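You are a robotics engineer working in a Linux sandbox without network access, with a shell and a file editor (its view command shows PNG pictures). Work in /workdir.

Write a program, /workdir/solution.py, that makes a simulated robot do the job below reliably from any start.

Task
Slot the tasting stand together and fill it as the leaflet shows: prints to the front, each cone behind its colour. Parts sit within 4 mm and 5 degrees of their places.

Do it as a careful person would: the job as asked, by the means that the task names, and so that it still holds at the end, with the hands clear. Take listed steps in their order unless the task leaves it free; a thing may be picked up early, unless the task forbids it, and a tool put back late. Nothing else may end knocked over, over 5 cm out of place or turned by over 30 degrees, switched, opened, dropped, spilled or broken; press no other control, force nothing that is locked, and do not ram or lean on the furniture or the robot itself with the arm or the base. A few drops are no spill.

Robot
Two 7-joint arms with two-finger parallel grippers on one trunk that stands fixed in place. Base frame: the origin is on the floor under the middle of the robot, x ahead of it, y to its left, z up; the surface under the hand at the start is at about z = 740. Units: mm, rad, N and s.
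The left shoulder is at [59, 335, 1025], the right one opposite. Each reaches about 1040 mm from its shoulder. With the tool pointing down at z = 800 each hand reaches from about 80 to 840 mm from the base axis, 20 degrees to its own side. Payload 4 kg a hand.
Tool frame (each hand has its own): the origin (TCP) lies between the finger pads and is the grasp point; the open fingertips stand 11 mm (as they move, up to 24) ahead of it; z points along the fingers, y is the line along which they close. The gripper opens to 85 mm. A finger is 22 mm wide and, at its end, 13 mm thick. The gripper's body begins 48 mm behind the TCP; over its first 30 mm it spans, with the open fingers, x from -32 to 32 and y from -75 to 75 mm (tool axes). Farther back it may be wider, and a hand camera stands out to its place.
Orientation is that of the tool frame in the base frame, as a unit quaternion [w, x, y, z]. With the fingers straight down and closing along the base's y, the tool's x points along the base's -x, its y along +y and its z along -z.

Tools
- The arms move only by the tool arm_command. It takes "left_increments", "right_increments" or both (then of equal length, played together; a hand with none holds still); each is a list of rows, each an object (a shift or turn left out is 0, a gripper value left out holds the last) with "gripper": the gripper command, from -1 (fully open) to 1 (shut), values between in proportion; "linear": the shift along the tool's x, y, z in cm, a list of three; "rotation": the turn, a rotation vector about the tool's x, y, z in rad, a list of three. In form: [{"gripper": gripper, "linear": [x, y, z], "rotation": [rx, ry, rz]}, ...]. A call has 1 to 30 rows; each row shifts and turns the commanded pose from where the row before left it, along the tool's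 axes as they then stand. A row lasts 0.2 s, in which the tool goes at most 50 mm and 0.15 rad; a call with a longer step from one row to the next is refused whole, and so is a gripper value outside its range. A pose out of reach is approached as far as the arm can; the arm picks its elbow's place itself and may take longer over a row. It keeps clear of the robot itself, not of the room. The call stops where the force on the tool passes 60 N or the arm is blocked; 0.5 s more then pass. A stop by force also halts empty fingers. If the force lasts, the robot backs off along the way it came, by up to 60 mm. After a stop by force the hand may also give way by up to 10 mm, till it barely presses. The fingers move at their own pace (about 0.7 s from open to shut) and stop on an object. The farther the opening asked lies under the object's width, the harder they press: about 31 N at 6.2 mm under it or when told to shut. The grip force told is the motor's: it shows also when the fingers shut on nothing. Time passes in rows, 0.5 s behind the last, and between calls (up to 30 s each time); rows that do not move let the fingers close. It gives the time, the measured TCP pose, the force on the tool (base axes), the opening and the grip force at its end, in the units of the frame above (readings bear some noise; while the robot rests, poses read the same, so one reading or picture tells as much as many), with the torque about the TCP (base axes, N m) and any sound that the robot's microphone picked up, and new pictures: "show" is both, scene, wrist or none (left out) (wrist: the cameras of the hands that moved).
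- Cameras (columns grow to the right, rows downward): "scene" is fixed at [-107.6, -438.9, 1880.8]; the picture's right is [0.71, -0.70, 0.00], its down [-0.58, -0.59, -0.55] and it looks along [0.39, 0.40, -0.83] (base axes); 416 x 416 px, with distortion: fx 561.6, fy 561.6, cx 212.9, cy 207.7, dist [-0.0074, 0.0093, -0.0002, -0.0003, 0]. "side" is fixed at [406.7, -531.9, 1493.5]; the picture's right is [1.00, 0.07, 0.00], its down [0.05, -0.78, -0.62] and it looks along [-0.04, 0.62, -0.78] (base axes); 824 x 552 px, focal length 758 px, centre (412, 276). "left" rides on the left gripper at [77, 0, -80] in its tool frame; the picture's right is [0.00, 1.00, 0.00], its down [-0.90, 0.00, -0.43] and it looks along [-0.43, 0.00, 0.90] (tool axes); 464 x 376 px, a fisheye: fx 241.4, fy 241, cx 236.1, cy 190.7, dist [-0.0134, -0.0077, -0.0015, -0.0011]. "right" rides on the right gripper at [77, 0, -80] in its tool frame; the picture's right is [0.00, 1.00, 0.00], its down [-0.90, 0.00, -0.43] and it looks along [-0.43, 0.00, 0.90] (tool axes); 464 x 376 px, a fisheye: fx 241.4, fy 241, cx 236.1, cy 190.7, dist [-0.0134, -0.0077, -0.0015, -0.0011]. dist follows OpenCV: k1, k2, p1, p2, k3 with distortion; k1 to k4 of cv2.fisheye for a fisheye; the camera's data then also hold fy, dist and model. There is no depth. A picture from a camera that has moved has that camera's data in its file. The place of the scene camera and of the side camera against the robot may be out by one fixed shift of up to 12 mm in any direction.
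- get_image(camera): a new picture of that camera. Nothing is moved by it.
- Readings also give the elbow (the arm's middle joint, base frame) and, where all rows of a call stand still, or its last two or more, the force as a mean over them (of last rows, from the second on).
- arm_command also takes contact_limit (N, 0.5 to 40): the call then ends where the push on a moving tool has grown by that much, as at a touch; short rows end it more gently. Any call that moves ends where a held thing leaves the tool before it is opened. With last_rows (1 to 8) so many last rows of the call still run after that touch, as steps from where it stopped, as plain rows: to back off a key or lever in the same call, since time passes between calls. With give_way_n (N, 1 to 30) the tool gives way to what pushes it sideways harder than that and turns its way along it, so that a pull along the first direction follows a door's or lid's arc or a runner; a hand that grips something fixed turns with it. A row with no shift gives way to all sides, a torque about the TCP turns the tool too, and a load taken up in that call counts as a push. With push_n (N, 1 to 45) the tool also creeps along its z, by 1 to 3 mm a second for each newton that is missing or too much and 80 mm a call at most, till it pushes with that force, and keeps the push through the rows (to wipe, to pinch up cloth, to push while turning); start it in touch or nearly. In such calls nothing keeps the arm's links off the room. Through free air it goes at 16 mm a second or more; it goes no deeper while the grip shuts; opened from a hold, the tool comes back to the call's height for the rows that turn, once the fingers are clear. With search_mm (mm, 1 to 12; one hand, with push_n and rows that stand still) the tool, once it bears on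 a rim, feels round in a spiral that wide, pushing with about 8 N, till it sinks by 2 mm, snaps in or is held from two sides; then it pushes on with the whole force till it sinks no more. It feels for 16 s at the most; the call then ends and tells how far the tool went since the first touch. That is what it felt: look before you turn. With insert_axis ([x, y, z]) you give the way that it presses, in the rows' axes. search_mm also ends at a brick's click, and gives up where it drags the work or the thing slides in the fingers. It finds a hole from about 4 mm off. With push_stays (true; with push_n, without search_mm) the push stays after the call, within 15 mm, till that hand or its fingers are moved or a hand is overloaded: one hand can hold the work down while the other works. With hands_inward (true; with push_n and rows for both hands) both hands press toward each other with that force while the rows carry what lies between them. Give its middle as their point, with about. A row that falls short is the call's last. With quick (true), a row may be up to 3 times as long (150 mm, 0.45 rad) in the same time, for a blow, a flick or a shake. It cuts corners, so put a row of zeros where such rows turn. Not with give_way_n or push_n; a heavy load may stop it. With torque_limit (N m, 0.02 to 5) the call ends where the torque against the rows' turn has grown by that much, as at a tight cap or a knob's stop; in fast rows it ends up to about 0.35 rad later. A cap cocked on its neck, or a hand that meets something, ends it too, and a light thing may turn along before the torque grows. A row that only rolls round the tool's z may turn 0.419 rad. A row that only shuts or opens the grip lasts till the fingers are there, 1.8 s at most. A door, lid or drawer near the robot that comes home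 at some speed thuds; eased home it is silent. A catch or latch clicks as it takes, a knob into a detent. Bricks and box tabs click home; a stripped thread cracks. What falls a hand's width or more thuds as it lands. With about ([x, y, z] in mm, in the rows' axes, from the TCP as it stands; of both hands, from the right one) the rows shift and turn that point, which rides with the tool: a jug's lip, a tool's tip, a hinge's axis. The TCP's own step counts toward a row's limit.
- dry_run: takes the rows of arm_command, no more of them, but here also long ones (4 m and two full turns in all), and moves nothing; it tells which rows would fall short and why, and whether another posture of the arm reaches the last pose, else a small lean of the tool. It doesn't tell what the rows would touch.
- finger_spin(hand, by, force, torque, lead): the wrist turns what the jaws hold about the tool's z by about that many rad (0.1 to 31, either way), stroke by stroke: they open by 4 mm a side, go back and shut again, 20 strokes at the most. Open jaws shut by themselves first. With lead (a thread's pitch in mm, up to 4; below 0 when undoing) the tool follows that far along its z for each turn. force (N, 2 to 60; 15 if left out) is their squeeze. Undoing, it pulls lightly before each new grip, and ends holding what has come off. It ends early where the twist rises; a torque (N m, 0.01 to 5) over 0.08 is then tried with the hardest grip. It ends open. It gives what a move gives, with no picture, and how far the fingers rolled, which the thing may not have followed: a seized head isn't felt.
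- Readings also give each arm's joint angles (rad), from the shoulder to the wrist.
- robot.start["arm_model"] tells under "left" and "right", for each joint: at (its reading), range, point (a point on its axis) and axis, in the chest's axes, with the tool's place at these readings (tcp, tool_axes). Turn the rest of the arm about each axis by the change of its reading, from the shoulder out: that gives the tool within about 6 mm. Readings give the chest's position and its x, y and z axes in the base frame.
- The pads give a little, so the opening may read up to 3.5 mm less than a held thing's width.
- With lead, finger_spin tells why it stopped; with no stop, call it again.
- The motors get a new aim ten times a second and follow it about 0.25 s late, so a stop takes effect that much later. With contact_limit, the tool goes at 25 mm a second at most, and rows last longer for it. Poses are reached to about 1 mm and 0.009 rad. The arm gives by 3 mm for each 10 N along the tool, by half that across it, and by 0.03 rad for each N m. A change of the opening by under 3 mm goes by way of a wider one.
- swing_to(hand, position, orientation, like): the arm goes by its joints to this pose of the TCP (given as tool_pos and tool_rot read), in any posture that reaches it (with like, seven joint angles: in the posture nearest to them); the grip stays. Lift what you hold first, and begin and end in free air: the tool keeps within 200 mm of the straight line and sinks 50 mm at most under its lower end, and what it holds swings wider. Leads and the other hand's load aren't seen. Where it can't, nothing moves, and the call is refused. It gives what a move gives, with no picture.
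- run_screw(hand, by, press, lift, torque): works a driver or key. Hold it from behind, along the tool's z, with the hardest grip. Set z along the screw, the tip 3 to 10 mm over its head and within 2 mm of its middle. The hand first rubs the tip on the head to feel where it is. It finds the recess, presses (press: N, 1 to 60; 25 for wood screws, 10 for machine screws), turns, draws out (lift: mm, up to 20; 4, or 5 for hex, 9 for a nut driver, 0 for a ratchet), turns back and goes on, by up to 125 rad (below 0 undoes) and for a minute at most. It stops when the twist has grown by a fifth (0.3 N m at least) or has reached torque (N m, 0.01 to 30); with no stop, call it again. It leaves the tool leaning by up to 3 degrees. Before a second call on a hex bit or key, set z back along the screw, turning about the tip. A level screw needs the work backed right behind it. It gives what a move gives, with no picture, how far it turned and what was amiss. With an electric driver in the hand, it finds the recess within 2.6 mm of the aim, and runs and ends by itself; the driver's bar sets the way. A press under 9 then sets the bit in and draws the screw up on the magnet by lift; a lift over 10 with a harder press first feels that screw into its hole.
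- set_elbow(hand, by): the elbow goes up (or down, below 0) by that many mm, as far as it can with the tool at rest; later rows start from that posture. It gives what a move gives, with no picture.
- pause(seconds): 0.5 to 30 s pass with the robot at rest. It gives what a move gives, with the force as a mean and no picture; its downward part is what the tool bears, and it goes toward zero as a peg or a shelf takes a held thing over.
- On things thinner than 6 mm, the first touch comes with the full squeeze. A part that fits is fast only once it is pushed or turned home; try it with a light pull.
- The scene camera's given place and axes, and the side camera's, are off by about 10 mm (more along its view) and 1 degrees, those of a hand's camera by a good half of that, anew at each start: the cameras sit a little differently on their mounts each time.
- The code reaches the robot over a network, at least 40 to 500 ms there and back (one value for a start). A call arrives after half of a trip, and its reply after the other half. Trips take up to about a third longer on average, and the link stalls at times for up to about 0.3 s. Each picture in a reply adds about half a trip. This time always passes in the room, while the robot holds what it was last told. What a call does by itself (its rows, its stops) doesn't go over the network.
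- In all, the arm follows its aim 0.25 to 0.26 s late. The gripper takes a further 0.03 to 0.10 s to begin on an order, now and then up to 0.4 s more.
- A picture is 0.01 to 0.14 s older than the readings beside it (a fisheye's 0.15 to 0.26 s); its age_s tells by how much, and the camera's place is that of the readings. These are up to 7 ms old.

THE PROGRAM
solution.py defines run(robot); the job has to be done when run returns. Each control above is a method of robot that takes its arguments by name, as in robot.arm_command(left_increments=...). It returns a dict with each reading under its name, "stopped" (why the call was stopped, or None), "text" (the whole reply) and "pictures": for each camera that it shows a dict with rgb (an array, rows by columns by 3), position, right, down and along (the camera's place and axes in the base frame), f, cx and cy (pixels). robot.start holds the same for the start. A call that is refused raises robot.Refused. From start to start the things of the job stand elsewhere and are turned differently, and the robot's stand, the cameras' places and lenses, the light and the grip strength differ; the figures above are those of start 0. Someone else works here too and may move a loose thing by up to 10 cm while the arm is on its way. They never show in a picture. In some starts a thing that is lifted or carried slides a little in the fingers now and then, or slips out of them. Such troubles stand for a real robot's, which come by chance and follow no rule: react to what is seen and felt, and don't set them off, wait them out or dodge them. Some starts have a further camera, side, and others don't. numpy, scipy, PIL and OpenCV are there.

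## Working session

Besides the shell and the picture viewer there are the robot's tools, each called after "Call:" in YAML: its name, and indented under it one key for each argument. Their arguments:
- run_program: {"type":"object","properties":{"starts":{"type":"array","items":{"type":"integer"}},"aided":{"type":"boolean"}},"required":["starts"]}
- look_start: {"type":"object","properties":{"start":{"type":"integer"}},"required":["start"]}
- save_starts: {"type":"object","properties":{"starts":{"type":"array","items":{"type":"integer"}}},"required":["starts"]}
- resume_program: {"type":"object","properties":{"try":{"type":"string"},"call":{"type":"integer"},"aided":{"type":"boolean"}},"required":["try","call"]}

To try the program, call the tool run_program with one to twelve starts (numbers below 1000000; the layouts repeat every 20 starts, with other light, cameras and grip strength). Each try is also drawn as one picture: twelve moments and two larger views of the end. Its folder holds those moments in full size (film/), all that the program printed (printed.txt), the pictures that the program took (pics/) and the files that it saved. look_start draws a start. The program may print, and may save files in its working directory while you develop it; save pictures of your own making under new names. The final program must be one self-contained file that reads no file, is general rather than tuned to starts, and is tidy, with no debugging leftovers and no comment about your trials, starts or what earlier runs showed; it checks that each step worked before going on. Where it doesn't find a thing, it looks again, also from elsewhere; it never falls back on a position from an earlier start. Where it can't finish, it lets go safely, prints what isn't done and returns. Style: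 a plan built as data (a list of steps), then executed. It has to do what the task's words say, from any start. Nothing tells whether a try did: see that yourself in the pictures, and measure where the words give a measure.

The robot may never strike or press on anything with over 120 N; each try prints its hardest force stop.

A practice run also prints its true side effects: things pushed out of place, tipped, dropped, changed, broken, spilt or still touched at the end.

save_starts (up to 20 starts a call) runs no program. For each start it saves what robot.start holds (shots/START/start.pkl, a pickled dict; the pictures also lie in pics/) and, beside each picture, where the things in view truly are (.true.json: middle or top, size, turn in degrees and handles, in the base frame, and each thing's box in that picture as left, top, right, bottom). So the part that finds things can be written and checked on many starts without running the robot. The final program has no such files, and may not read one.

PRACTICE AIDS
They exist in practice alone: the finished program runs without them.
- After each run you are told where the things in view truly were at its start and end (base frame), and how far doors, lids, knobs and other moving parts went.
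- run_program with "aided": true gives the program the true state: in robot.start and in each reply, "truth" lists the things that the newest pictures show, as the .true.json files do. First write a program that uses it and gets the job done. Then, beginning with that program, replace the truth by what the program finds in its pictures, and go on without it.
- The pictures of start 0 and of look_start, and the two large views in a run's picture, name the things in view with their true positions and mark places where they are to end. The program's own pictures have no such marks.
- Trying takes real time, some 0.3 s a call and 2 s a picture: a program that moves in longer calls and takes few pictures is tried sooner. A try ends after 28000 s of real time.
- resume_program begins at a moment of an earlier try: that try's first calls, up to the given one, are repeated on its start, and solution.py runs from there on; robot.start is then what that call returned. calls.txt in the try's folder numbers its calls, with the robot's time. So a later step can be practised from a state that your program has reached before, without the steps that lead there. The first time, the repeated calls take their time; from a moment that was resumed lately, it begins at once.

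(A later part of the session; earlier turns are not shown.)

```bash
cd /workdir/dev; cat p3_vision.py
```

```text
# ---------------------------------------------------------------- seeing

BURNT = 246.0
CAMERA_LEAN = 25.5
MOUNT = shift(77, 0, -80) @ turn(y=-CAMERA_LEAN) @ turn(z=90)
MOUNT_PLAY = np.array([8, 8, 12, 0.012, 0.012, 0.012])


def freedom(x, y, z, roll, pitch, yaw):
    """How far a fit may plausibly move a thing along (mm) and about (degrees) its own axes."""
    return np.array([x, y, z, *np.radians([roll, pitch, yaw])])


class Camera:
    """A hand's camera: where it really sits on its mount, and what the table looks like to it."""

    def __init__(self):
        self.mount = MOUNT.copy()
        self.offset = np.eye(4)
        self.white = None


class View:
    """One picture of a hand's camera."""

    def __init__(self, camera, picture):
        self.camera, self.lens = camera, picture
        self.rgb = np.asarray(picture["rgb"], np.float32)
        left, _, right = np.linalg.svd(np.stack([picture[key] for key in ("right", "down", "along")], 1))
        self.given = frame(picture["position"], left @ right)
        self.tool = self.given @ inverse(camera.mount)
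        self.robot = Boxes.of([])
        self._likeness = {}

    @property
    def pose(self):
        return self.given @ self.camera.offset

    @property
    def eye(self):
        return self.pose[:3, 3]

    def pixels_of_rays(self, rays):
        x, y, z = np.moveaxis(rays, -1, 0)
        radius = np.hypot(x, y) + 1e-9
        angle = np.minimum(np.arctan2(radius, z), 1.4)
        bent = angle * np.polyval([*self.lens["dist"][::-1], 1], angle ** 2) / radius
        return np.stack([self.lens["f"] * bent * x + self.lens["cx"],
                         self.lens["fy"] * bent * y + self.lens["cy"]], -1)

    def pixels(self, points):
        return self.pixels_of_rays(carry(inverse(self.pose), points))

    def covers(self, pixels, border=5):
        height, width = self.rgb.shape[:2]
        column, row = np.moveaxis(pixels, -1, 0)
        return ((column > border) & (column < width - 1 - border) & (row > border) & (row < height - 1 - border)
                & (np.hypot(column - self.lens["cx"], row - self.lens["cy"]) < 0.97 * self.lens["f"] - border))

    def table_colour(self):
        """The brightness of the bare table, in the tint that it shows where it isn't burnt out."""
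        points = grid(np.arange(250, 600, 8), np.arange(-400, 400, 8), [TABLE])
        pixels = self.pixels(points)
        colours = sample(self.rgb, pixels[self.covers(pixels)][None])[0]
        colours = colours[colours.min(1) > 0.68 * colours.max(1)]
        levels = colours.max(1)
        usual = np.percentile(levels, 67)
        weights = np.exp(-((levels - min(usual, BURNT - 14)) / 8.0) ** 2)
        return usual * np.average(colours / levels[:, None], axis=0, weights=weights)

    @cached_property
    def colours(self):
        """Hue, saturation and brightness as shown, and as they may really be where red or green is burnt out."""
        rgb = cv2.GaussianBlur(self.rgb, (0, 0), 0.6)
        burnt = np.clip((rgb - BURNT) / 5, 0, 1)
        return [cv2.split(cv2.cvtColor(np.float32(rgb * (1 + burnt * excess) / self.camera.white), cv2.COLOR_RGB2HSV))
                for excess in ((0, 0, 0), (0.14, 0.01, 0), (0.32, 0.08, 0))]

    def likeness(self, paint):
        """For each pixel, from 0 to 1, how much it looks like the paint."""
        if paint == "cone":
            return np.max([self.likeness(colour) for colour in CONE_COLOURS], axis=0)
        if paint not in self._likeness:
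            hue, width, saturations, values = PAINTS[paint]
            margins = [[(width - np.abs(wrap(h - hue))) / 5, (s - saturations[0]) / 0.1, (saturations[1] - s) / 0.1,
                        (v - values[0]) / 0.1, (values[1] - v) / 0.1] for h, s, v in self.colours]
            self._likeness[paint] = np.clip(np.min(margins, axis=1).max(0) + 0.5, 0, 1).astype(np.float32)
        return self._likeness[paint]

    def share(self, paint, points):
        """The mean likeness of the paint at those of the points that are in sight."""
        pixels = self.pixels(points)
        shown = self.covers(pixels) & ~self.robot.hide(self.eye, points)
        return float(sample(self.likeness(paint), pixels[shown][None]).mean()) if shown.any() else 0.0

    def mask(self, boxes):
        """For each pixel, whether one of the boxes shows in it."""
        mask = np.zeros(self.rgb.shape[:2], np.float32)
        for corners in carry(inverse(self.pose), boxes.corners):
            if corners[:, 2].min() > 5:
                rays = (corners[:, None] + corners).reshape(-1, 3)
                cv2.fillConvexPoly(mask, cv2.convexHull(np.int32(np.round(self.pixels_of_rays(rays)))), 1)
        return mask

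    def novelty(self, paint, known):
        """For each pixel, from -1 to 1, whether it shows the paint where none of the known things explains it.

        Against the table, a white part shows by being brighter, or by its labels.
        """
        like, paints = self.likeness(paint), (paint,)
        if paint == "white":
            value = cv2.GaussianBlur(self.rgb.mean(2), (0, 0), 1.0)
            usual = cv2.GaussianBlur(value * like, (0, 0), 30) / (cv2.GaussianBlur(like, (0, 0), 30) + 1e-6)
            dark = self.mask(Boxes.join(thing.boxes() for thing in known if thing.shape is not LEAFLET))
            like = like * np.maximum(np.clip((value / (usual + 1) - 1.02) / 0.06, 0, 1), cv2.erode(dark, None))
            like, paints = np.maximum(like, self.likeness("cone")), paints + CONE_COLOURS
        alike = Boxes.join([self.robot] + [thing.boxes() for thing in known if thing.shape.paint in paints])
        return cv2.GaussianBlur((2 * like - 1) * (1 - self.mask(alike)), (0, 0), 1.5)


def sample(image, pixels):
    pixels = np.ascontiguousarray(pixels, np.float32)
    return cv2.remap(image, pixels, None, cv2.INTER_LINEAR, borderMode=cv2.BORDER_REPLICATE)


def visible_edges(view, thing, others):
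    """The thing's edge points that the view shows, in the thing's frame."""
    eye = carry(inverse(thing.pose), view.eye)
    points, tangents, inward, paints = thing.shape.edges(eye)
    world = carry(thing.pose, points)
    keep = view.covers(view.pixels(world))
    keep[keep] = ~view.robot.grown(1.0).hide(view.eye, world[keep])
    keep[keep] = ~others.grown(-0.4).hide(view.eye, world[keep])
    if isinstance(thing.shape, Board):
        keep[keep] = ~thing.shape.boxes.grown(-1.5).hide(eye, points[keep])
    return points[keep], tangents[keep], inward[keep], paints[keep]


def match_edges(view, thing, edges, reach):
    """Look across each edge, up to reach pixels, for the step in colour that it makes."""
    points, tangents, inward, paints = edges
    here = view.pixels(carry(thing.pose, points))
    along = unit(view.pixels(carry(thing.pose, points + 0.5 * tangents)) - here)
    normals = np.stack([along[:, 1], -along[:, 0]], 1)
    inside = view.pixels(carry(thing.pose, points + 0.5 * inward)) - here
    normals[(normals * inside).sum(1) > 0] *= -1
    steps = np.arange(-reach - 3, reach + 3.01, 0.5)
    lines = here[:, None] + steps[None, :, None] * normals[:, None]
    profile = sum(sample(view.rgb, lines + aside * along[:, None]) for aside in (-1, 0, 1)) / 3
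    contrast = 2 * np.linalg.norm(ndimage.gaussian_filter1d(profile, 1.2, axis=1, order=1), axis=2)
    fitting = np.full(contrast.shape, 0.3)
    for paint in set(paints) - {""}:
        rows = paints == paint
        like = ndimage.uniform_filter1d(sample(view.likeness(paint), lines[rows]), 3, axis=1)
        inner, outer = np.roll(like, 4, axis=1), np.roll(like, -4, axis=1)
        fitting[rows] = 0.03 + 0.2 * inner + np.maximum(inner - outer, 0)
    peak = (contrast >= np.roll(contrast, 1, 1)) & (contrast > np.roll(contrast, -1, 1)) & (np.abs(steps) <= reach)
    score = peak * (contrast > 3) * np.sqrt(contrast) * fitting * np.exp(-0.5 * (steps / (0.8 * reach)) ** 2)
    best, rows = np.clip(score.argmax(1), 1, len(steps) - 2), np.arange(len(points))
    before, top, after = (contrast[rows, best + k] for k in (-1, 0, 1))
    offsets = steps[best] + 0.25 * np.clip((before - after) / np.minimum(before - 2 * top + after, -1e-6), -2, 2)
    trust = (score[rows, best] > 0) * np.clip(top / 15, 0, 1) * np.clip(0.2 + fitting[rows, best], 0, 1)
    return here + offsets[:, None] * normals, normals, trust


def fit(thing, views, others, play, reaches=(8, 5, 3, 2), cameras=()):
    """Move the thing, and the given cameras on their mounts, until its edges lie on those in the views.

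    Returns the share of the edge points that are borne out in each view, and their number.
    """
    prior = thing.pose
    size = 6 + 6 * len(cameras)
    spread = np.concatenate([play] + [MOUNT_PLAY] * len(cameras))
    support = []
    for reach in reaches:
        matches = []
        for view in views:
            edges = visible_edges(view, thing, others)
            matches.append((edges[0], *match_edges(view, thing, edges, reach)) if len(edges[0]) else None)
        for scale in (0.5 * reach, 0.35 * reach, 0.22 * reach, 0.22 * reach):
            normal = np.diag(spread ** -2.0)
            drift = [to_twist(inverse(prior) @ thing.pose)] + [to_twist(camera.offset) for camera in cameras]
            pull = -normal @ np.concatenate(drift)
            support = []
            for view, match in zip(views, matches):
                if match is None:
                    support.append((0.0, 0))
                    continue
                points, found, normals, trust = match
                relative = inverse(view.pose) @ thing.pose
                rays = carry(relative, points)
                here = view.pixels_of_rays(rays)
                errors = ((found - here) * normals).sum(1)
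                slopes = np.stack([((view.pixels_of_rays(rays + 0.01 * axis) - here) * normals).sum(1) / 0.01
                                   for axis in np.eye(3)], 1)
                own = slopes @ relative[:3, :3]
                jacobian = np.zeros((len(points), size))
                jacobian[:, :6] = np.hstack([own, np.cross(points, own)])
                if view.camera in cameras:
                    first = 6 + 6 * cameras.index(view.camera)
                    jacobian[:, first:first + 6] = -np.hstack([slopes, np.cross(rays, slopes)])
                weights = trust / (1 + (errors / scale) ** 2) ** 2 / (2 * scale) ** 2
                normal += jacobian.T @ (weights[:, None] * jacobian)
                pull += jacobian.T @ (weights * errors)
                support.append((float(np.mean((trust > 0.1) & (np.abs(errors) < 0.9))), len(points)))
            step = np.linalg.solve(normal, pull)
            thing.pose = thing.pose @ from_twist(step[:6])
            for index, camera in enumerate(cameras):
                camera.offset = camera.offset @ from_twist(step[6 + 6 * index:12 + 6 * index])
    return support


def evidence(support):
    """How many edge points are borne out over all views."""
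    return sum(share * count for share, count in support)


def overall(support):
    """The share of edge points borne out over all views; very few points count for less."""
    return evidence(support) / max(sum(count for _, count in support), 20)


def peaks(views, marks, area, yaws, others=None, pitch=4.0):
    """The places on the table where the marks (points, paint, weight) agree best with the views: (score, pose)."""
    pad = int(max(np.hypot(*points[:, :2].T).max() for points, _, _ in marks) / pitch) + 2
    xs = np.arange(area[0] - pad * pitch, area[1] + pad * pitch, pitch)
    ys = np.arange(area[2] - pad * pitch, area[3] + pad * pitch, pitch)
    maps = {}
    for points, paint, _ in marks:
        for height in set(np.round(points[:, 2])):
            if (paint, height) not in maps:
                maps[paint, height] = ground_map(views, paint, xs, ys, TABLE + height, others)
    scores = np.zeros((len(yaws), len(xs) - 2 * pad, len(ys) - 2 * pad), np.float32)
    for score, yaw in zip(scores, yaws):
        for points, paint, weight in marks:
            cells = np.round(carry(turn(z=yaw), points)[:, :2] / pitch).astype(int) + pad
            for (i, j), height in zip(cells, np.round(points[:, 2])):
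                score += weight / len(points) * maps[paint, height][i:i + score.shape[0], j:j + score.shape[1]]
    apart = int(24 / pitch)
    while True:
        k, i, j = np.unravel_index(scores.argmax(), scores.shape)
        yield float(scores[k, i, j]), shift(xs[i + pad], ys[j + pad], TABLE) @ turn(z=yaws[k])
        scores[:, max(i - apart, 0):i + apart + 1, max(j - apart, 0):j + apart + 1] = -1


def search(*arguments):
    return next(peaks(*arguments))


def ground_map(views, paint, xs, ys, height, others):
    """The likeness of a paint over a level grid, as a mean of the views that see each cell."""
    points = grid(xs, ys, [height])
    coarse = grid(xs[::3], ys[::3], [height])
    total, count = np.zeros((len(xs), len(ys)), np.float32), 0.3
    for view in views:
        hidden = Boxes.join([view.robot] + ([others] if others else [])).hide(view.eye, coarse)
        hidden = np.kron(hidden.reshape(len(xs[::3]), -1), np.ones((3, 3), bool))[:len(xs), :len(ys)]
        pixels = view.pixels(points).reshape(len(xs), len(ys), 2)
        shown = view.covers(pixels) & ~hidden
        total += shown * sample(view.likeness(paint), pixels)
        count = count + shown
    return (total / count).astype(np.float32)


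def hunt(views, shape, known, point, random):
    """Poses of any tilt near a point in which the shape's outline fits the views: random ones, improved by steps."""
    centre = (shape.boxes.corners.min((0, 1)) + shape.boxes.corners.max((0, 1))) / 2
    points, _, inward, paints = shape.edges(centre + 2000 * shape.normal)
    inward = inward - np.outer(inward @ shape.normal, shape.normal)
    usable = np.flatnonzero(np.linalg.norm(inward, axis=1) > 0.7)
    usable = usable[::max(1, len(usable) // 40)]
    points, inward, outline = points[usable] - centre, unit(inward[usable]), np.isin(paints[usable], ("", shape.paint))
    marks = np.vstack([points + 4 * inward, (points - 6 * inward)[outline]]).astype(np.float32)
    weights = np.repeat([1 / len(points), -1 / outline.sum()], [len(points), outline.sum()]) / len(views)
    maps = [view.novelty(shape.paint, known) for view in views]

    def lowest(turns):
        return (turns[:, 2] @ points.T).min(1)

    def rate(turns, places):
        world = np.float32(marks @ turns.transpose(0, 2, 1) + places[:, None])
        scores = sum(sample(image, view.pixels(world)) @ weights for view, image in zip(views, maps))
        return scores - np.maximum(TABLE - 3 - places[:, 2] - lowest(turns), 0) / 20

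    starts, count = [], 10000
    for _ in range(20):
        angles = random.uniform(-180, 180, (count, 3))
        angles[:, 1] = random.normal(0, 10, count)
        turns = Rotation.from_euler("ZYX", angles, degrees=True).as_matrix()
        places = np.column_stack([point[:2] + random.normal(0, 100, (count, 2)),
                                  TABLE - lowest(turns) + 110 * random.random(count) ** 3])
        best = np.argsort(-rate(turns, places))[:12]
        starts.append((turns[best], places[best]))
    turns, places = map(np.concatenate, zip(*starts))
    tries, rows = 24, np.arange(len(turns))
    for spread in np.geomspace(10, 0.7, 30):
        steps = random.normal(0, spread, (len(rows), tries, 6)) * (random.random((len(rows), tries, 6)) < 0.6)
        steps[:, 0] = 0
        twists = Rotation.from_rotvec(np.radians(steps[..., 3:].reshape(-1, 3))).as_matrix()
        turns, places = np.repeat(turns, tries, 0) @ twists, (places[:, None] + steps[..., :3]).reshape(-1, 3)
        scores = rate(turns, places)
        best = rows * tries + scores.reshape(-1, tries).argmax(1)
        turns, places, scores = turns[best], places[best], scores[best]
    found = []
    for k in np.argsort(-scores):
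        if len(found) < 10 and all(np.abs(marks @ (turns[k] - turns[j]).T + places[k] - places[j]).max() > 12
                                   for j in found):
            found.append(k)
    dbg('   hunt', scores[found].round(2))
    return [frame(places[k], turns[k]) @ shift(*-centre) for k in found], centre


def rim(half_x, half_y, height, step=20):
    """Points round a level rectangle."""
    xs, ys = (np.linspace(-half, half, int(2 * half / step) + 1) for half in (half_x, half_y))
    return np.vstack([grid(xs, [-half_y, half_y], [height]), grid([-half_x, half_x], ys, [height])])


def disc(radius, height, count=8):
    return ring(radius, height, np.arange(count) * 2 * np.pi / count)[0]


def on_leaflet(xs, ups):
    return carry(turn(x=-LEAFLET_LEAN), grid(xs, [0], ups))


PLINTH_MARKS = [(rim(127, 81, PLINTH_TOP, 30), "brown", 0.6), (rim(60, 40, PLINTH_TOP, 40), "brown", 0.4),
                (rim(148, 102, PLINTH_TOP / 2, 30), "brown", -0.8)]
SHELF_MARKS = [(grid(np.arange(-125, 126, 25), [-20, 20], [20]), "wood", 0.7),
               (grid([-104, -53, 0, 53, 104], [0], [20]), "wood", 0.3),
               (grid(HOLES, [-6, 6], [20]), "wood", -0.5), (rim(140, 35, 20, 30), "wood", -0.6)]
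SIGN_MARKS = [(grid(np.arange(-120, 121, 24), [0], [36, 124]), "red", 0.6),
              (grid([-124, 124], [0], [36, 60, 84, 104]), "red", 0.4),
              (grid([-142, 142], [0], [36, 60, 84, 104]), "red", -0.4),
              (grid(np.arange(-60, 61, 30), [-42, -84], [84]), "wood", 0.4)]
POT_MARKS = [(np.vstack([disc(6, 48), disc(4, 54, 4)]), "picks", 1.0), (disc(22, 44, 12), "picks", -1.2),
             (np.vstack([disc(22, 44, 12), disc(10, 0, 6)]), "white", 0.4)]
LEAFLET_MARKS = [(np.vstack([on_leaflet(np.linspace(60, 152, 6), [18, 74]), on_leaflet([-125, -105, -80], [35]),
                             on_leaflet([-115, -95, -75], [68])]), "ink", 1.0),
                 (np.vstack([on_leaflet([-170, -45, -15, 15, 42, 172], [18, 35, 68]),
                             on_leaflet([70, 100, 130], [2])]), "ink", -1.2)]


def cone_marks(colour):
    """A cone in the carrier shows its colour on its flank from some side, and nothing of it further out."""
    return [(disc(10, 93), colour, 1.0), (disc(2, 36, 4), colour, 0.4), (disc(36, 104, 12), colour, -1.0)]
```

```bash
cd /workdir/dev; cat p4_arm.py
```

```text
# ---------------------------------------------------------------- the arms

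FULL_OPENING = 85.0
LONGEST_REACH = 722.0
ROW_TURN = 0.14
SLIDE = 18.0
HOVER = SLIDE + 8
LOW_THINGS, TALL_THINGS, CEILING = TABLE + 55, TABLE + 140, TABLE + 420
ROBOT = Boxes.of([(-90, 70, -70, 70, TABLE, 1900)] + [(0, 120, y - 60, y + 60, TABLE, 940) for y in (-330, 330)])
TABLE_TOP = Boxes.of([(-200, 1200, -1200, 1200, TABLE - 100, TABLE)])


class Trouble(Exception):
    """A step didn't work out."""


class Blocked(Trouble):
    """A hand met something on its way."""


class Moved(Trouble):
    """A thing isn't where it was last seen."""

    def __init__(self, name):
        super().__init__("the %s isn't where it was" % name)
        self.name = name


def airspace_floor(height):
    """All the room over the table up to a height."""
    return Boxes.of([(150, 1200, -1200, 1200, TABLE, height)])


def pointing(position, yaw, lean=0.0):
    """A tool pose with the fingers down, leaning by lean towards the heading yaw."""
    return shift(*position) @ turn(z=yaw) @ turn(y=180 - lean)


def finger_reach(opening):
    """How far the fingertips stand ahead of the TCP."""
    return math.sqrt(57.1 ** 2 - (opening / 2 - 4.9) ** 2) - 32.8


def gripper_value(opening):
    return float(np.clip(1 - 2 * opening / FULL_OPENING, -1, 1))


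def gripper_boxes(opening):
    half, tip = opening / 2, finger_reach(opening)
    spans = [(-32, 32, -60, 60, -78, -48), (-40, 40, -46, 46, -170, -78), (-58, -28, -22, 22, -127, -82),
             (38, 88, -48, 48, -185, -128), (84, 100, -22, 22, -125, -86)]
    for side in (-1, 1):
        spans += [(-11, 11, side * half, side * (half + 13), tip - 28, tip),
                  (-14, 14, side * half, side * (half + 32), tip - 58, tip - 28),
                  (-19, 19, side * 8, side * (half + 14), -48, tip - 50),
                  (-18, 18, side * 56, side * 78, -97, -35)]
    return Boxes.join([Boxes.of(spans), Boxes.of([(-17, 17, -17, 17, -36, -2)]).at(MOUNT)])


def between(start, end, yaw=None, step=30.0):
    """Poses along a straight line, turning by yaw about the vertical and by the rest as the tool leans."""
    if yaw is None:
        yaw = swing_angle(start, end)
    rest = rotation_vector(inverse(start) @ turn(z=-yaw) @ end)
    line = end[:3, 3] - start[:3, 3]
    count = max(1, math.ceil(np.linalg.norm(line) / step),
                math.ceil((abs(math.radians(yaw)) + np.linalg.norm(rest)) / ROW_TURN))
    return [frame(start[:3, 3] + share * line, (turn(z=share * yaw) @ start)[:3, :3] @ rotation_matrix(share * rest))
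            for share in np.arange(1, count + 1) / count]


def swing_angle(start, end):
    return wrap(math.degrees(math.atan2(end[1, 1], end[0, 1]) - math.atan2(start[1, 1], start[0, 1])))


def rows_through(start, poses):
    rows = []
    for pose in poses:
        twist = to_twist(inverse(start) @ pose)
        rows.append({"linear": (twist[:3] / 10).tolist(), "rotation": twist[3:].tolist()})
        start = pose
    return rows


class Arm:
    """One arm: its kinematics, its latest readings and what it holds."""

    def __init__(self, name, start):
        model = start["arm_model"][name]
        chest = frame(start["chest position"], np.array(start["chest axes"]).T)
        self.name, self.side = name, 1 if name == "left" else -1
        self.axes = unit(model["axis"]) @ chest[:3, :3].T
        self.points = carry(chest, model["point"])
        self.rest, self.limits = np.array(model["at"]), np.array(model["range"])
        self.rest_tool = chest @ frame(model["tcp"], np.array(model["tool_axes"]).T)
        self.wrist = carry(inverse(self.rest_tool), self.points[5])
        self.camera = Camera()
        self.bias = np.zeros(3)
        self.load = self.kind = self.grip = self.source = None
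        self.read(start)
        self.mount_readings = []

    def read(self, reply):
        w, x, y, z = reply[self.name + "_tool_rot"]
        self.reading = np.array(reply[self.name + "_tool_pos"], float)
        self.tool = frame(self.reading + self.bias, Rotation.from_quat([x, y, z, w]).as_matrix())
        self.joints = np.array(reply[self.name + "_joint angles"], float)
        self.opening = float(reply[self.name + "_grip_width"])
        self.force = np.array(reply[self.name + "_force"], float)
        if self.load:
            self.load.pose = self.tool @ inverse(self.grip)

    def chain(self, joints):
        """The tool's pose, and a point and the axis of each joint."""
        rotation, origin = np.eye(3), np.zeros(3)
        points, axes = np.empty((7, 3)), np.empty((7, 3))
        for index, (point, axis, angle) in enumerate(zip(self.points, self.axes, joints - self.rest)):
            points[index], axes[index] = rotation @ point + origin, rotation @ axis
            rotation = rotation @ rotation_matrix(axis * angle)
            origin = points[index] - rotation @ point
        return frame(origin, rotation) @ self.rest_tool, points, axes

    def follow(self, joints, goal, rounds=3, fixed=None):
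        """The joints after the least motion that brings the tool to the goal, or None."""
        for _ in range(rounds + 1):
            tool, points, axes = self.chain(joints)
            error = np.concatenate([(goal[:3, 3] - tool[:3, 3]) / 300,
                                    cv2.Rodrigues(goal[:3, :3] @ tool[:3, :3].T)[0][:, 0]])
            if np.linalg.norm(error) < 0.004:
                return joints
            jacobian = np.vstack([np.cross(axes, tool[:3, 3] - points).T / 300, axes.T])
            if fixed is not None:
                jacobian[:, fixed] = 0
            step = jacobian.T @ np.linalg.solve(jacobian @ jacobian.T + 1e-4 * np.eye(6), error)
            joints = joints + step / max(1.0, np.abs(step).max() / 0.5)
        return None

    def stretch(self, tool):
        """The distance from the shoulder to the wrist."""
        return float(np.linalg.norm(carry(tool, self.wrist) - self.points[1]))

    def to_limits(self, joints):
        return float(min((joints - self.limits[:, 0]).min(), (self.limits[:, 1] - joints).min()))

    def posture(self, tool):
        """The joints for a tool pose with the elbow straight up, or None."""
        if not 270 < self.stretch(tool) < LONGEST_REACH:
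            return None
        towards = carry(tool, self.wrist) - self.points[1]
        joints = np.array([math.atan2(towards[1], towards[0]) * self.axes[0, 2], 0.6, 0, 1.3, 0, 1.2, 0])
        joints[6] = math.radians(swing_angle(self.chain(joints)[0], tool)) * np.sign(self.chain(joints)[2][6, 2])
        joints = self.follow(joints, tool, 25, fixed=2)
        if joints is None:
            return None
        joints = np.radians(wrap(np.degrees(joints)))
        return joints if self.to_limits(joints) > 0.12 else None

    def links(self, joints):
        tool, points, _ = self.chain(joints)
        return Boxes.join([Boxes.around(points[1], points[3], 50), Boxes.around(points[3], points[5], 48),
                           Boxes.around(points[5], carry(tool, (0, 0, -200)), 44)])

    def boxes(self):
        return Boxes.join([self.links(self.joints), gripper_boxes(self.opening).at(self.tool)])


class Cell:
    """The robot and what it knows of the things around it."""

    def __init__(self, robot):
        self.robot = robot
        self.arms = [Arm(name, robot.start) for name in ("left", "right")]
        self.things = {}
        self.placed = set()
        self.homes = {}  # where the parts waited that have left their places
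        self.random = np.random.default_rng(0)
        self.calibrated = False

    def other(self, arm):
        return self.arms[arm is self.arms[0]]

    def holder(self):
        return next((arm for arm in self.arms if arm.load), None)

    def learn(self, found):
        """Take in things that were found, or their new places."""
        for thing in found:
            self.things.setdefault(thing.name, thing).pose = thing.pose

    def things_but(self, names):
        return [thing for name, thing in self.things.items() if name not in names]

    def obstacles(self, *ignored):
        return Boxes.join([ROBOT, TABLE_TOP]
                          + [thing.boxes() for thing in self.things.values() if thing not in ignored])

    def screens(self, *ignored):
        """What may stand in the way of a camera."""
        return Boxes.join(thing.boxes() for thing in self.things.values()
                          if thing not in ignored and thing.name not in ("leaflet", "unseen things"))

    def call(self, control, **arguments):
        """Use one of the robot's controls, take in its readings and see that what was held still is."""
        try:
            reply = getattr(self.robot, control)(**arguments)
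        except self.robot.Refused as refusal:
            raise Trouble("a move was refused (%s)" % refusal) from refusal
        for arm in self.arms:
            arm.read(reply)
        self.check_loads()
        return reply

    def check_loads(self):
        for arm in self.arms:
            if arm.load and arm.opening < 0.4 * arm.kind.width:
                part, arm.load = arm.load, None
                part.pose = shift(z=TABLE - part.boxes().corners[..., 2].min()) @ part.pose
                raise Trouble("the %s slipped out of the hand" % part.name)

    def look(self, arm):
        """A picture from the hand at rest; the camera's place also tells the small error of the tool's reading."""
        reply = self.call("arm_command", **{arm.name + "_increments": [{}] * 2}, show="wrist")
        picture = reply["pictures"][arm.name]
        if not self.calibrated:
            arm.mount_readings.append(arm.tool[:3, :3].T @ (picture["position"] - arm.reading))
            arm.camera.mount[:3, 3] = np.mean(arm.mount_readings[-4:], axis=0)
        view = View(arm.camera, picture)
        arm.bias = view.tool[:3, 3] - arm.reading
        arm.read(reply)
        if arm.camera.white is None:
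            arm.camera.white = view.table_colour()
        view.robot = Boxes.join([gripper_boxes(arm.opening).at(arm.tool), self.other(arm).boxes()])
        return view

    # ---- moves

    def command(self, arm, rows, **options):
        """Play the rows; returns why they were stopped, or None."""
        for first in range(0, len(rows), 30):
            reply = self.call("arm_command", **{arm.name + "_increments": rows[first:first + 30]}, **options)
            if reply["stopped"]:
                return reply["stopped"]
        return None

    def straight(self, arm, goal, step=30.0, **options):
        return self.command(arm, rows_through(arm.tool, between(arm.tool, goal, step=step)) + [{}, {}], **options)

    def nudge(self, arm, offset, step=5.0, **options):
        """Shift the commanded pose by an offset in base axes."""
        count = max(1, math.ceil(np.linalg.norm(offset) / step))
        row = {"linear": (arm.tool[:3, :3].T @ np.asarray(offset, float) / count / 10).tolist()}
        return self.command(arm, [row] * count + [{}, {}], **options)

    def settle(self, arm, goal, tolerance, point=(0, 0, 0)):
        """Go to a nearby pose, then take out the error left at a point of the tool by small shifts alone."""
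        distance, angle = gap(arm.tool, goal)
        stopped = (distance > 3 or angle > 0.5) and self.straight(arm, goal, 8.0, contact_limit=6)
        for _ in range(4):
            if stopped or np.linalg.norm(arm.force) > 8:
                raise Blocked("the %s hand met something" % arm.name)
            error = carry(goal, point) - carry(arm.tool, point)
            if np.linalg.norm(error[:2]) < tolerance and abs(error[2]) < 3 * tolerance:
                return
            stopped = self.nudge(arm, error, contact_limit=6)

    def push_down(self, arm, force, **manner):
        self.command(arm, [{}] * (3 if "search_mm" in manner else 20), push_n=force,
                     insert_axis=(-arm.tool[2, :3]).tolist(), **manner)

    def set_opening(self, arm, opening):
        self.command(arm, [{"gripper": gripper_value(opening)}, {}])

    def open_safely(self, arm, opening):
        """Set the opening, first taking the hand away if the fingers would have no room."""
        if abs(arm.opening - opening) > 2:
            around = Boxes.join([self.obstacles(), self.other(arm).boxes()])
            if gripper_boxes(opening).at(arm.tool).clearance(around) < 4:
                self.park(arm)
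            self.set_opening(arm, opening)

    # ---- routes

    def margins(self, arm, joints, tool, hand, obstacles, rival):
        """How far the hand keeps from the obstacles, the forearm from the things, and both from the other arm."""
        moved, links = hand.at(tool), arm.links(joints)
        return np.array([moved.clearance(obstacles, 10), links[1:].clearance(obstacles[len(ROBOT.centres):], 10),
                         Boxes.join([moved, links]).clearance(rival, 15)])

    def trace(self, arm, joints, poses, scene, least):
        """The joints at the end of the poses, or None if a limit or an obstacle is in the way."""
        track, spare = [], min(0.03, arm.to_limits(joints) - 0.02)
        for pose in poses:
            joints = arm.follow(joints, pose, 5) if arm.stretch(pose) < LONGEST_REACH + 6 else None
            if joints is None or arm.to_limits(joints) < spare:
                return None
            track.append(joints)
        if all(np.all(self.margins(arm, angles, pose, *scene) >= least) for pose, angles in zip(poses, track)):
            return joints
        return None

    def route(self, arm, goal, floor):
        """The poses of a way up, across over the floor height and down to the goal, or None."""
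        start, hand = arm.tool, self.hand_boxes(arm)
        obstacles = self.obstacles(arm.load)
        scene = hand, obstacles, self.other(arm).boxes()
        beneath = Boxes.join([obstacles, airspace_floor(floor)])
        rises = sorted(((up, down) for up in range(0, 271, 30) for down in range(0, 271, 30)), key=sum)
        least = self.margins(arm, arm.joints, start, *scene) - 2
        least[0] = min(least[0], hand.at(goal).clearance(obstacles) - 2)
        yaw, heads = swing_angle(start, goal), {}
        for up, down in rises:
            first, last = shift(z=up) @ start, shift(z=down) @ goal
            if (arm.stretch(last) > LONGEST_REACH or last[2, 3] > max(CEILING, goal[2, 3])
                    or first[2, 3] > max(CEILING, start[2, 3])
                    or min(hand.at(pose).clearance(beneath) for pose in (first, last)) < 10):
                continue
            if up not in heads:
                head = between(start, first) if up else []
                heads[up] = head, self.trace(arm, arm.joints, head, scene, least)
            head, raised = heads[up]
            if raised is None:
                continue
            for turning in (yaw, yaw - math.copysign(360, yaw)):
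                across = between(first, last, turning)
                if any(hand.at(pose).clearance(beneath) < 10 for pose in across[::-3]):
                    break
                arrived = self.trace(arm, raised, across, scene, (8, *least[1:]))
                tail = between(last, goal) if down else []
                if arrived is not None and self.trace(arm, arrived, tail, scene, least) is not None:
                    return head + across + tail
        return None

    def hand_boxes(self, arm):
        """The hand and its load, with room for the load to slide down between the pads."""
        hand = gripper_boxes(arm.opening)
        if not arm.load:
            return hand
        return Boxes.join([hand] + [arm.load.shape.boxes.at(inverse(arm.grip) @ shift(z=-slide))
                                    for slide in (0, SLIDE)])

    def try_travel(self, arm, goal):
        poses = next(filter(None, (self.route(arm, goal, floor) for floor in (TALL_THINGS, LOW_THINGS))), None)
        if poses is None:
            return False
        if self.command(arm, rows_through(arm.tool, poses) + [{}, {}]):
            raise Blocked("the %s arm didn't get through" % arm.name)
        return gap(arm.tool, goal)[0] < 12

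    def travel(self, arm, goal):
        """Go to a pose through free air, if need be with the other arm parked and by way of the own parking place."""
        if self.try_travel(arm, goal):
            return
        other = self.other(arm)
        if not any(self.park(mover) and self.try_travel(arm, goal) for mover in (other, arm, other)):
            raise Trouble("no free way for the %s arm" % arm.name)

    def park(self, arm):
        """Take the arm out to its own side, high up and with its wrist unwound; tells whether it got there."""
        places = [np.array([x, arm.side * y, 1090.0]) for x, y in ((290, 640), (400, 560), (450, 400))]
        if np.linalg.norm(arm.tool[:3, 3] - places[0]) > 20:
            yaws = [180 + arm.side * 50 + extra for extra in (0, -60, 60, -120, 120)]
            if not any(self.try_travel(arm, pointing(place, yaw)) for place in places for yaw in yaws):
                return False
        self.raise_elbow(arm)
        return True

    def raise_elbow(self, arm):
        joints = arm.posture(arm.tool)
        if joints is not None and abs(arm.joints[2]) > 0.3 and abs(joints[6] - arm.joints[6]) < 2:
            x, y, z, w = Rotation.from_matrix(arm.tool[:3, :3]).as_quat()
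            with suppress(self.robot.Refused):
                arm.read(self.robot.swing_to(hand=arm.name, position=arm.reading.tolist(),
                                             orientation=[w, x, y, z], like=joints.tolist()))

    def aim(self, arm, target, distance, yaw, lean):
        """The tool pose from which the camera sees the target a little over the picture's middle."""
        tool = pointing((0, 0, 0), yaw, lean)
        tool[:3, 3] = np.asarray(target) - carry(tool @ MOUNT, (0, -0.1 * distance, distance))
        return tool

    def is_free(self, arm, tool, margin=15.0):
        joints = arm.posture(tool)
        if joints is None:
            return False
        hand = self.hand_boxes(arm).at(tool)
        return (hand.clearance(self.obstacles(arm.load)) > margin
                and Boxes.join([hand, arm.links(joints)]).clearance(self.other(arm).boxes()) > 25)

    def go_to_any(self, arm, poses, movers):
        """Go to the first of the poses that the arm can get to, parking the movers in turn while there is none."""
        for mover in (*movers, None):
            free = list(islice((tool for tool in poses if self.is_free(arm, tool)), 5))
            if any(self.try_travel(arm, tool) for tool in free):
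                return True
            if mover and (free or mover is not arm):
                self.park(mover)
        return False
```

```bash
cd /workdir/dev; cat p5_survey.py
```

```text
# ---------------------------------------------------------------- finding the things

WORK_AREA = (180, 760, -520, 520)
NEAR_EDGE = 230.0
RACK_PITCH = 42.0
RACK_BOARDS = ("sign board", "rear side board", "front side board", "label rail")
CARRIER_HOLES = (-113.5, -37.8, 37.8, 113.5)
ON_TABLE = freedom(10, 10, 0.02, 0.002, 0.002, 5)
IN_RACK = freedom(8, 3, 1, 3, 0.3, 2)
UPRIGHT = freedom(8, 8, 1.5, 1, 1, 0.01)
ANY_WAY = freedom(8, 8, 8, 6, 6, 6)
LABEL = grid(np.arange(-15, 16, 5), [0], (28, 33, 38))
PRINTS = {"label rail": ("cone", np.vstack([LABEL + (x, 0, 0) for x in HOLES])),
          "sign board": ("gold", grid(np.arange(-90, 91, 2), [0], np.arange(92, 112, 2)))}


@dataclass(order=True)
class Match:
    score: float
    share: float        # of the edge points that are borne out
    pose: np.ndarray = field(compare=False)


def around(pose, reach):
    x, y = pose[:2, 3]
    return x - reach, x + reach, y - reach, y + reach


def borne_out(cell, thing, views, play, guesses=(), least=0.55, reaches=(8, 5, 3, 2)):
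    """Fit the thing from its pose and, unless that does well, from other guesses too.

    A board's long edges fit anywhere along them, so a middling fit is also tried further along.
    If the views bear out none of the fits, the thing keeps its pose.
    """
    screens = cell.screens(thing)

    def match(guess):
        trial = Thing(thing.name, thing.shape, guess)
        support = fit(trial, views, screens, play, reaches)
        share = overall(support)
        return Match(evidence(support) * share * (1 if guess is thing.pose else 0.72), share, trial.pose)

    matches = [match(thing.pose)]
    if matches[0].share <= 0.8:
        matches += map(match, guesses)
    best = max((each for each in matches if each.share >= least), default=None)
    if best and best.share < 0.7 and isinstance(thing.shape, Board):
        slid = max(match(best.pose @ shift(x)) for x in range(-95, 96, 10))
        best = slid if slid.share > max(best.share + 0.1, 0.65) else best
    if best:
        thing.pose = best.pose
    return best is not None


def look_over(cell, point, yaw=0.0):
    """A view from high above a point of the table, with the free hand that gets there best."""
    point = np.array([point[0], point[1], TABLE])
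    for arm in sorted(cell.arms, key=lambda arm: -arm.side * point[1]):
        if not arm.load:
            cell.open_safely(arm, FULL_OPENING)
            towards = unit((arm.points[1] - point) * (1, 1, 0))
            poses = [shift(*(closer * towards)) @ cell.aim(arm, point, distance, yaw + extra, -10)
                     for closer in (0, 60, 120, 180) for distance in (400, 350) for extra in (0, 30, -30)]
            if cell.go_to_any(arm, poses, (cell.other(arm), arm)):
                return [cell.look(arm)]
    return []


def look_at(cell, point, bearing, distance=260.0):
    """A slanting view of a point by a free hand, along a bearing (degrees) or close to it."""
    for arm in sorted(cell.arms, key=lambda arm: -arm.side * point[1]):
        if not arm.load:
            cell.open_safely(arm, FULL_OPENING)
            poses = [cell.aim(arm, point, distance + further, bearing + extra + flip, lean)
                     for extra in (0, 25, -25, 50, -50) for further in (0, 50)
                     for flip, lean in ((0, 20), (0, 8), (180, -58))]
            if cell.go_to_any(arm, poses, (cell.other(arm), arm)):
                return [cell.look(arm)]
    return []


def look_around(cell, thing, bearing=55):
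    """Two slanting views of a thing, one from either side."""
    point = np.array([*thing.pose[:2, 3], max(thing.pose[2, 3], TABLE + 50)])
    return look_at(cell, point, bearing, 300) + look_at(cell, point, -bearing, 300)


def overview(cell):
    """A view of the table from high above with each hand."""
    for arm in cell.arms:
        cell.set_opening(arm, FULL_OPENING)
    views = []
    for arm in sorted(cell.arms, key=lambda arm: arm.side * arm.tool[1, 3]):
        poses = [pointing((400, arm.side * y, 1080), yaw, -10) for y in (190, 250) for yaw in (0, 20, -20)]
        cell.go_to_any(arm, poses, (arm,))
        views.append(cell.look(arm))
    return views


def find_plinth(cell, views, area):
    """The plinth, turned the way that its slots and pocket bear out best, and what stands on it."""
    known = cell.things.get("plinth")
    others = cell.screens(known, *(cell.things[name] for name in cell.placed))
    score, pose = search(views, PLINTH_MARKS, area, range(0, 180, 4), others)
    if score < 0.25:
        return []
    ways = [Thing("plinth", PLINTH, pose @ turn(z=angle)) for angle in (0, 180)]
    support = {way: overall(fit(way, views, others, ON_TABLE, (10, 6, 4, 2))) for way in ways}
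    plinth = min(ways, key=lambda way: gap(way.pose, known.pose)[1]) if cell.placed else max(ways, key=support.get)
    if cell.calibrated and support[plinth] < 0.3:
        return []
    return [plinth] + [cell.things[name].moved(plinth.pose @ inverse(known.pose)) for name in cell.placed]


def far_edge(plinth):
    return plinth.pose[0, 3] + plinth.boxes().extents[0, 0]


def find_leaflet(cell, views, area):
    score, pose = search(views, LEAFLET_MARKS, area, range(-98, -81, 4), cell.screens())
    return [Thing("leaflet", LEAFLET, pose)] if score > 0.4 else []


def find_rack(cell, views, area):
    """The rack and the boards still in it, from the sign at its back."""
    waiting = [name for name in RACK_BOARDS if name not in cell.homes]
    marks = SIGN_MARKS if "rear side board" in waiting else SIGN_MARKS[:-1]
    score, pose = search(views, marks, area, range(-180, 180, 4))
    if score < 0.55:
        return []
    sign = Thing("sign board", SIGN, pose @ shift(z=THICK))
    rack = RACK.boxes.at(pose @ shift(y=-1.5 * RACK_PITCH))
    if overall(fit(sign, views, rack, freedom(8, 8, 1, 0.5, 0.3, 4))) < 0.3:
        return []
    found = sign.pose @ shift(0, -1.5 * RACK_PITCH, -THICK)
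    if "rack" in cell.things:
        before = cell.things["rack"].pose
        found = min((found, sign.pose @ turn(z=180) @ shift(0, -1.5 * RACK_PITCH, -THICK)),
                    key=lambda way: gap(way, before)[1])
        return [cell.things[name].moved(found @ inverse(before)) for name in waiting + ["rack"]]
    shapes = (SIGN, SIDE, SIDE, make_rail(CONE_COLOURS))
    return [Thing("rack", RACK, found)] + [Thing(name, shape, sign.pose @ shift(y=-row * RACK_PITCH))
                                           for row, (name, shape) in enumerate(zip(RACK_BOARDS, shapes))]


def find_shelf(cell, views, area):
    score, pose = search(views, SHELF_MARKS, area, range(0, 180, 3))
    shelf = Thing("cone shelf", SHELF, pose @ shift(z=14))
    others = cell.screens(cell.things.get("cone shelf"), cell.things.get("shelf rest"))
    if score < 0.2 or overall(fit(shelf, views, others, ON_TABLE)) < (0.35 if score > 0.45 else 0.6):
        return []
    return [shelf, Thing("shelf rest", SHELF_REST, shelf.pose @ shift(z=-14))]


def sort_cones(views, colours, places, others):
    """Which cone stands near which of the places: for each colour its place's index, the cone and its support."""
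    table = [[search(views, cone_marks(colour), around(place, 8), [0], others, 2.0) for place in places]
             for colour in colours]
    order = max(permutations(range(len(places))), key=lambda order: sum(row[k][0] for row, k in zip(table, order)))
    cones = [Thing(colour + " cone", Cone(colour), row[k][1] @ shift(z=85 - CONE_SUNK))
             for colour, row, k in zip(colours, table, order)]
    return order, cones, [fit(cone, views, others, UPRIGHT, (8, 6, 4, 3)) for cone in cones]


def find_cones(cell, views, area):
    """The carrier, by the row of cones still in it, and which cone stands where."""
    colours = [colour for colour in CONE_COLOURS if colour + " cone" not in cell.homes]
    known = cell.things.get("carrier")
    others = cell.screens(known, *(cell.things.get(colour + " cone") for colour in colours))
    if known:
        holes = [(inverse(known.pose) @ cell.things[colour + " cone"].pose)[0, 3] for colour in colours]
        yaws = heading(known.pose) + (np.arange(-45, 46, 3) if len(holes) > 1 else np.zeros(1))
    else:
        holes, yaws = CARRIER_HOLES, range(0, 180, 3)
    marks = [(points + (x, 0, 0), paint, weight / len(holes)) for x, colour in zip(holes, colours)
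             for points, paint, weight in cone_marks(colour if known else "cone")]
    for score, carrier in islice(peaks(views, marks, area, yaws, others), 5):
        order, cones, supports = sort_cones(views, colours, [carrier @ shift(x) for x in holes], others)
        dbg('   cones?', round(score, 2), round(overall(sum(supports, [])), 2), carrier[:2, 3])
        if score > 0.25 and overall(sum(supports, [])) > 0.5:
            break
    else:
        return []
    places, weights = np.take(holes, order), np.array([evidence(support) + 1 for support in supports])
    along, across = np.array([(inverse(carrier) @ cone.pose)[:2, 3] for cone in cones]).T
    slope, aside = np.polyfit(places, across, 1, w=weights) if len(cones) > 1 else (0.0, across[0])
    carrier = carrier @ shift(np.average(along - places, weights=weights ** 2), aside) @ turn(z=math.degrees(slope))
    for cone, x in zip(cones, places):
        cone.pose = carrier @ shift(x, 0, 85 - CONE_SUNK)
    return cones + [Thing("carrier", CARRIER, carrier)]


def find_pot(cell, views, area):
    """Of the places where something like toothpicks shows, the one where the pot's edges do too."""
    others = cell.screens(cell.things.get("toothpick pot"))
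    best, found = 0.0, []
    for score, pose in islice(peaks(views, POT_MARKS, area, [0], others), 6):
        pot = Thing("toothpick pot", POT, pose)
        support = overall(fit(pot, views, others, UPRIGHT, (5, 3, 2)))
        dbg('   pot?', round(score, 2), round(support, 2), pose[:2, 3])
        if score > 0.5 and support > 0.52 and score * support ** 2 > best:
            best, found = score * support ** 2, [pot]
    return found


def locate(cell, name, finder, views, area):
    """Find a thing and those that go with it; while it doesn't show, add views from other places."""
    x0, x1, y0, y1 = area
    for along, across, yaw in ((0.5, 0.75, 0), (0.5, 0.25, 0), (0.75, 0.5, 60), (0.25, 0.5, -60), (None,) * 3):
        found = finder(cell, views, area) if views else []
        if found:
            cell.learn(found)
            return
        if yaw is not None:
            views += look_over(cell, (x0 + along * (x1 - x0), y0 + across * (y1 - y0)), yaw)
    raise Trouble("can't find the " + name)


def calibrate(cell):
    """Look at the plinth from all sides with each hand, and so learn where the cameras really sit."""
    plinth, views = cell.things["plinth"], []
    middle = carry(plinth.pose, (0, 0, PLINTH_TOP))
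    for arm in cell.arms:
        cell.park(cell.other(arm))
        towards = unit((arm.points[1] - middle) * (1, 1, 0))
        for yaw, lean, aside in ((0, 15, 0), (90, -25, 0), (180, -10, 90), (180, 10, -90), (270, -20, 0)):
            target = middle + carry(turn(z=yaw), (0, aside, 0))
            poses = [shift(*(closer * towards)) @ cell.aim(arm, target, distance, yaw + extra, lean)
                     for closer in (0, 50, 100, 150) for distance in (255, 285) for extra in (0, -20, 20)]
            if cell.go_to_any(arm, poses, (arm,)):
                views.append(cell.look(arm))
    cameras, start, results = [arm.camera for arm in cell.arms], plinth.pose, []
    for angle in (0, 180):
        plinth.pose = start @ turn(z=angle)
        for camera in cameras:
            camera.offset = np.eye(4)
        support = fit(plinth, views, Boxes.of([]), freedom(20, 20, 0.1, 0.01, 0.01, 5),
                      (36, 28, 20, 14, 9, 5, 3, 2, 1.5), cameras)
        results.append((support, plinth.pose, [camera.offset for camera in cameras]))
    support, plinth.pose, offsets = max(results, key=lambda result: overall(result[0]))
    agreeing = [view.camera for view, (share, count) in zip(views, support) if share > 0.6 and count > 40]
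    cell.calibrated = all(agreeing.count(camera) >= 3 for camera in cameras)
    for camera, offset in zip(cameras, offsets):
        camera.offset = offset if cell.calibrated else np.eye(4)
    if not cell.calibrated:
        raise Trouble("the pictures of the plinth don't agree")
    return views


def face_front(cell, part, views):
    """Turn a printed board's frame so that its print is in front, if the views show it the other way round."""
    if part.name not in PRINTS:
        return
    (paint, patch), behind = PRINTS[part.name], 0.0
    for view in views:
        face = unit(carry(inverse(part.pose), view.eye))[1]
        points = carry(part.pose @ shift(y=math.copysign(THICK / 2, face)), patch)
        hidden = Boxes.join([view.robot, cell.screens(part)]).hide(view.eye, points)
        points = points[view.covers(view.pixels(points)) & ~hidden]
        if abs(face) > 0.25 and len(points) > 0.3 * len(patch):
            share = view.share(paint, points)
            behind += face * len(points) * ((share > 0.15) - (share < 0.03))
    if behind > 0:
        dbg('   TURNED', part.name)
        part.pose = part.pose @ turn(z=180)


def read_prints(cell):
    """See which way the rail and the sign face; returns the labels' order."""
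    rack, rail, sign = (cell.things[name] for name in ("rack", "label rail", "sign board"))
    views = look_at(cell, carry(rack.pose, (0, 0, 60)), heading(rack.pose) + 90)
    before = sign.pose
    borne_out(cell, sign, views, freedom(8, 8, 0.3, 0.1, 0.1, 3))
    for name in ("rack", *RACK_BOARDS[1:]):
        cell.things[name].pose = sign.pose @ inverse(before) @ cell.things[name].pose
    for part in (rail, sign):
        face_front(cell, part, views)
    views = [view for view in views if unit(carry(inverse(rail.pose), view.eye))[1] < -0.25]
    labels = np.array([[max((view.share(colour, carry(rail.pose @ shift(x, -THICK / 2), LABEL)) for view in views),
                            default=0.0) for x in HOLES] for colour in CONE_COLOURS])
    dbg('labels', labels.round(2).tolist())
    order = max(permutations(range(4)), key=lambda rows: labels[rows, range(4)].sum())
    colours = [CONE_COLOURS[row] for row in order] if labels[order, range(4)].mean() > 0.3 else CONE_COLOURS
    rail.shape = make_rail(colours)
    return colours


def survey(cell):
    """Find all the things of the job, starting afresh if that fails; returns the labels' order."""
    for tries_left in (2, 1, 0):
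        try:
            find_all(cell)
            return read_prints(cell)
        except Trouble:
            dbg('TROUBLE survey')
            if not tries_left:
                raise
            for arm in cell.arms:
                cell.park(arm)


def find_all(cell):
    cell.things = {"unseen things": Thing("unseen things", UNSEEN, np.eye(4))}
    views = overview(cell)
    locate(cell, "plinth", find_plinth, views, WORK_AREA)
    x, y = far_edge(cell.things["plinth"]), cell.things["plinth"].pose[1, 3]
    cell.things["leaflet"] = Thing("leaflet", LEAFLET, shift(x + 20, y, TABLE) @ turn(z=-90))
    views += calibrate(cell)
    x, y = far_edge(cell.things["plinth"]), cell.things["plinth"].pose[1, 3]
    cell.learn(find_leaflet(cell, views, (x, x + 200, y - 120, y + 120)))
    for name, finder in (("board rack", find_rack), ("cone shelf", find_shelf), ("cones", find_cones),
                         ("toothpick pot", find_pot)):
        locate(cell, name, finder, views, WORK_AREA)
    del cell.things["unseen things"]


def match_stray(cell, part, views, point, guesses):
    """Put the part in the pose near a point that the views bear out best; tells whether there is one.

    Edges next to the outlines of other things don't count.
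    """
    screens = cell.screens(part).grown(3.0)
    poses, centre = hunt(views, part.shape, cell.things_but([part.name]), point, cell.random)
    flips = [shift(*centre) @ flip @ shift(*-centre) for flip in (turn(), turn(x=180), turn(y=180), turn(z=180))]

    def match(guess):
        trial = Thing(part.name, part.shape, guess)
        support = fit(trial, views, screens, ANY_WAY, (6, 4, 3, 2))
        share = overall(support)
        return Match(evidence(support) * share ** 2 * (1 + 0.1 * trial.pose[2, 2]), share, trial.pose)

    best = max(map(match, [*guesses, *(pose @ flip for pose in poses for flip in flips)]))
    best = max(best, *(match(best.pose @ shift(x)) for x in range(-36, 37, 9)))
    if best.share > 0.64:
        part.pose = best.pose
    return best.share > 0.64


def follow_shoved(cell, views):
    """See where the rack and the shelf are now, which a falling part may have shoved."""
    for name, play, finder in (("sign board", IN_RACK, find_rack), ("cone shelf", ON_TABLE, find_shelf)):
        thing = cell.things[name]
        if name not in cell.homes and not borne_out(cell, thing, views, play, least=0.65):
            cell.learn(finder(cell, views, around(thing.pose, 50)))


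def find_stray(cell, part, seat):
    """Look for a part that may lie in any way, first where it was last known; returns the views that show it."""
    home = cell.homes.get(part.name, part.pose)
    guesses = [part.pose, seat] + [home @ shift(x) for x in range(-36, 37, 12)]
    for x, y in (part.pose[:2, 3], home[:2, 3], (330, 0), (600, 150), (600, -150), (330, 300), (330, -300)):
        for arm in cell.arms:
            cell.park(arm)
        point = np.array([x, y, TABLE + 30])
        views = look_over(cell, point)
        for bearing in (0, 70, -70):
            views += look_at(cell, point, bearing, 330)
        dbg('STRAY', part.name, [view.id for view in views], point)
        follow_shoved(cell, views)
        if views and match_stray(cell, part, views, point, guesses):
            face_front(cell, part, views)
            dbg('FOUND', part.name, part.boxes().corners.mean((0, 1)), part.pose[:3, 2])
            return views
    raise Trouble("can't find the " + part.name)


def find_again(cell, name):
    """Look for a thing, from above and from two sides, first near the place where it was last seen."""
    finders = {"plinth": find_plinth, "cone shelf": find_shelf, "toothpick pot": find_pot}
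    finder = finders.get(name, find_rack if name in RACK_BOARDS else find_cones)
    thing = cell.things[{find_rack: "rack", find_cones: "carrier"}.get(finder, name)]
    views = look_over(cell, thing.pose[:2, 3]) + look_around(cell, thing)
    try:
        locate(cell, name, finder, views, around(thing.pose, 170))
    except Trouble:
        locate(cell, name, finder, views, WORK_AREA)
```

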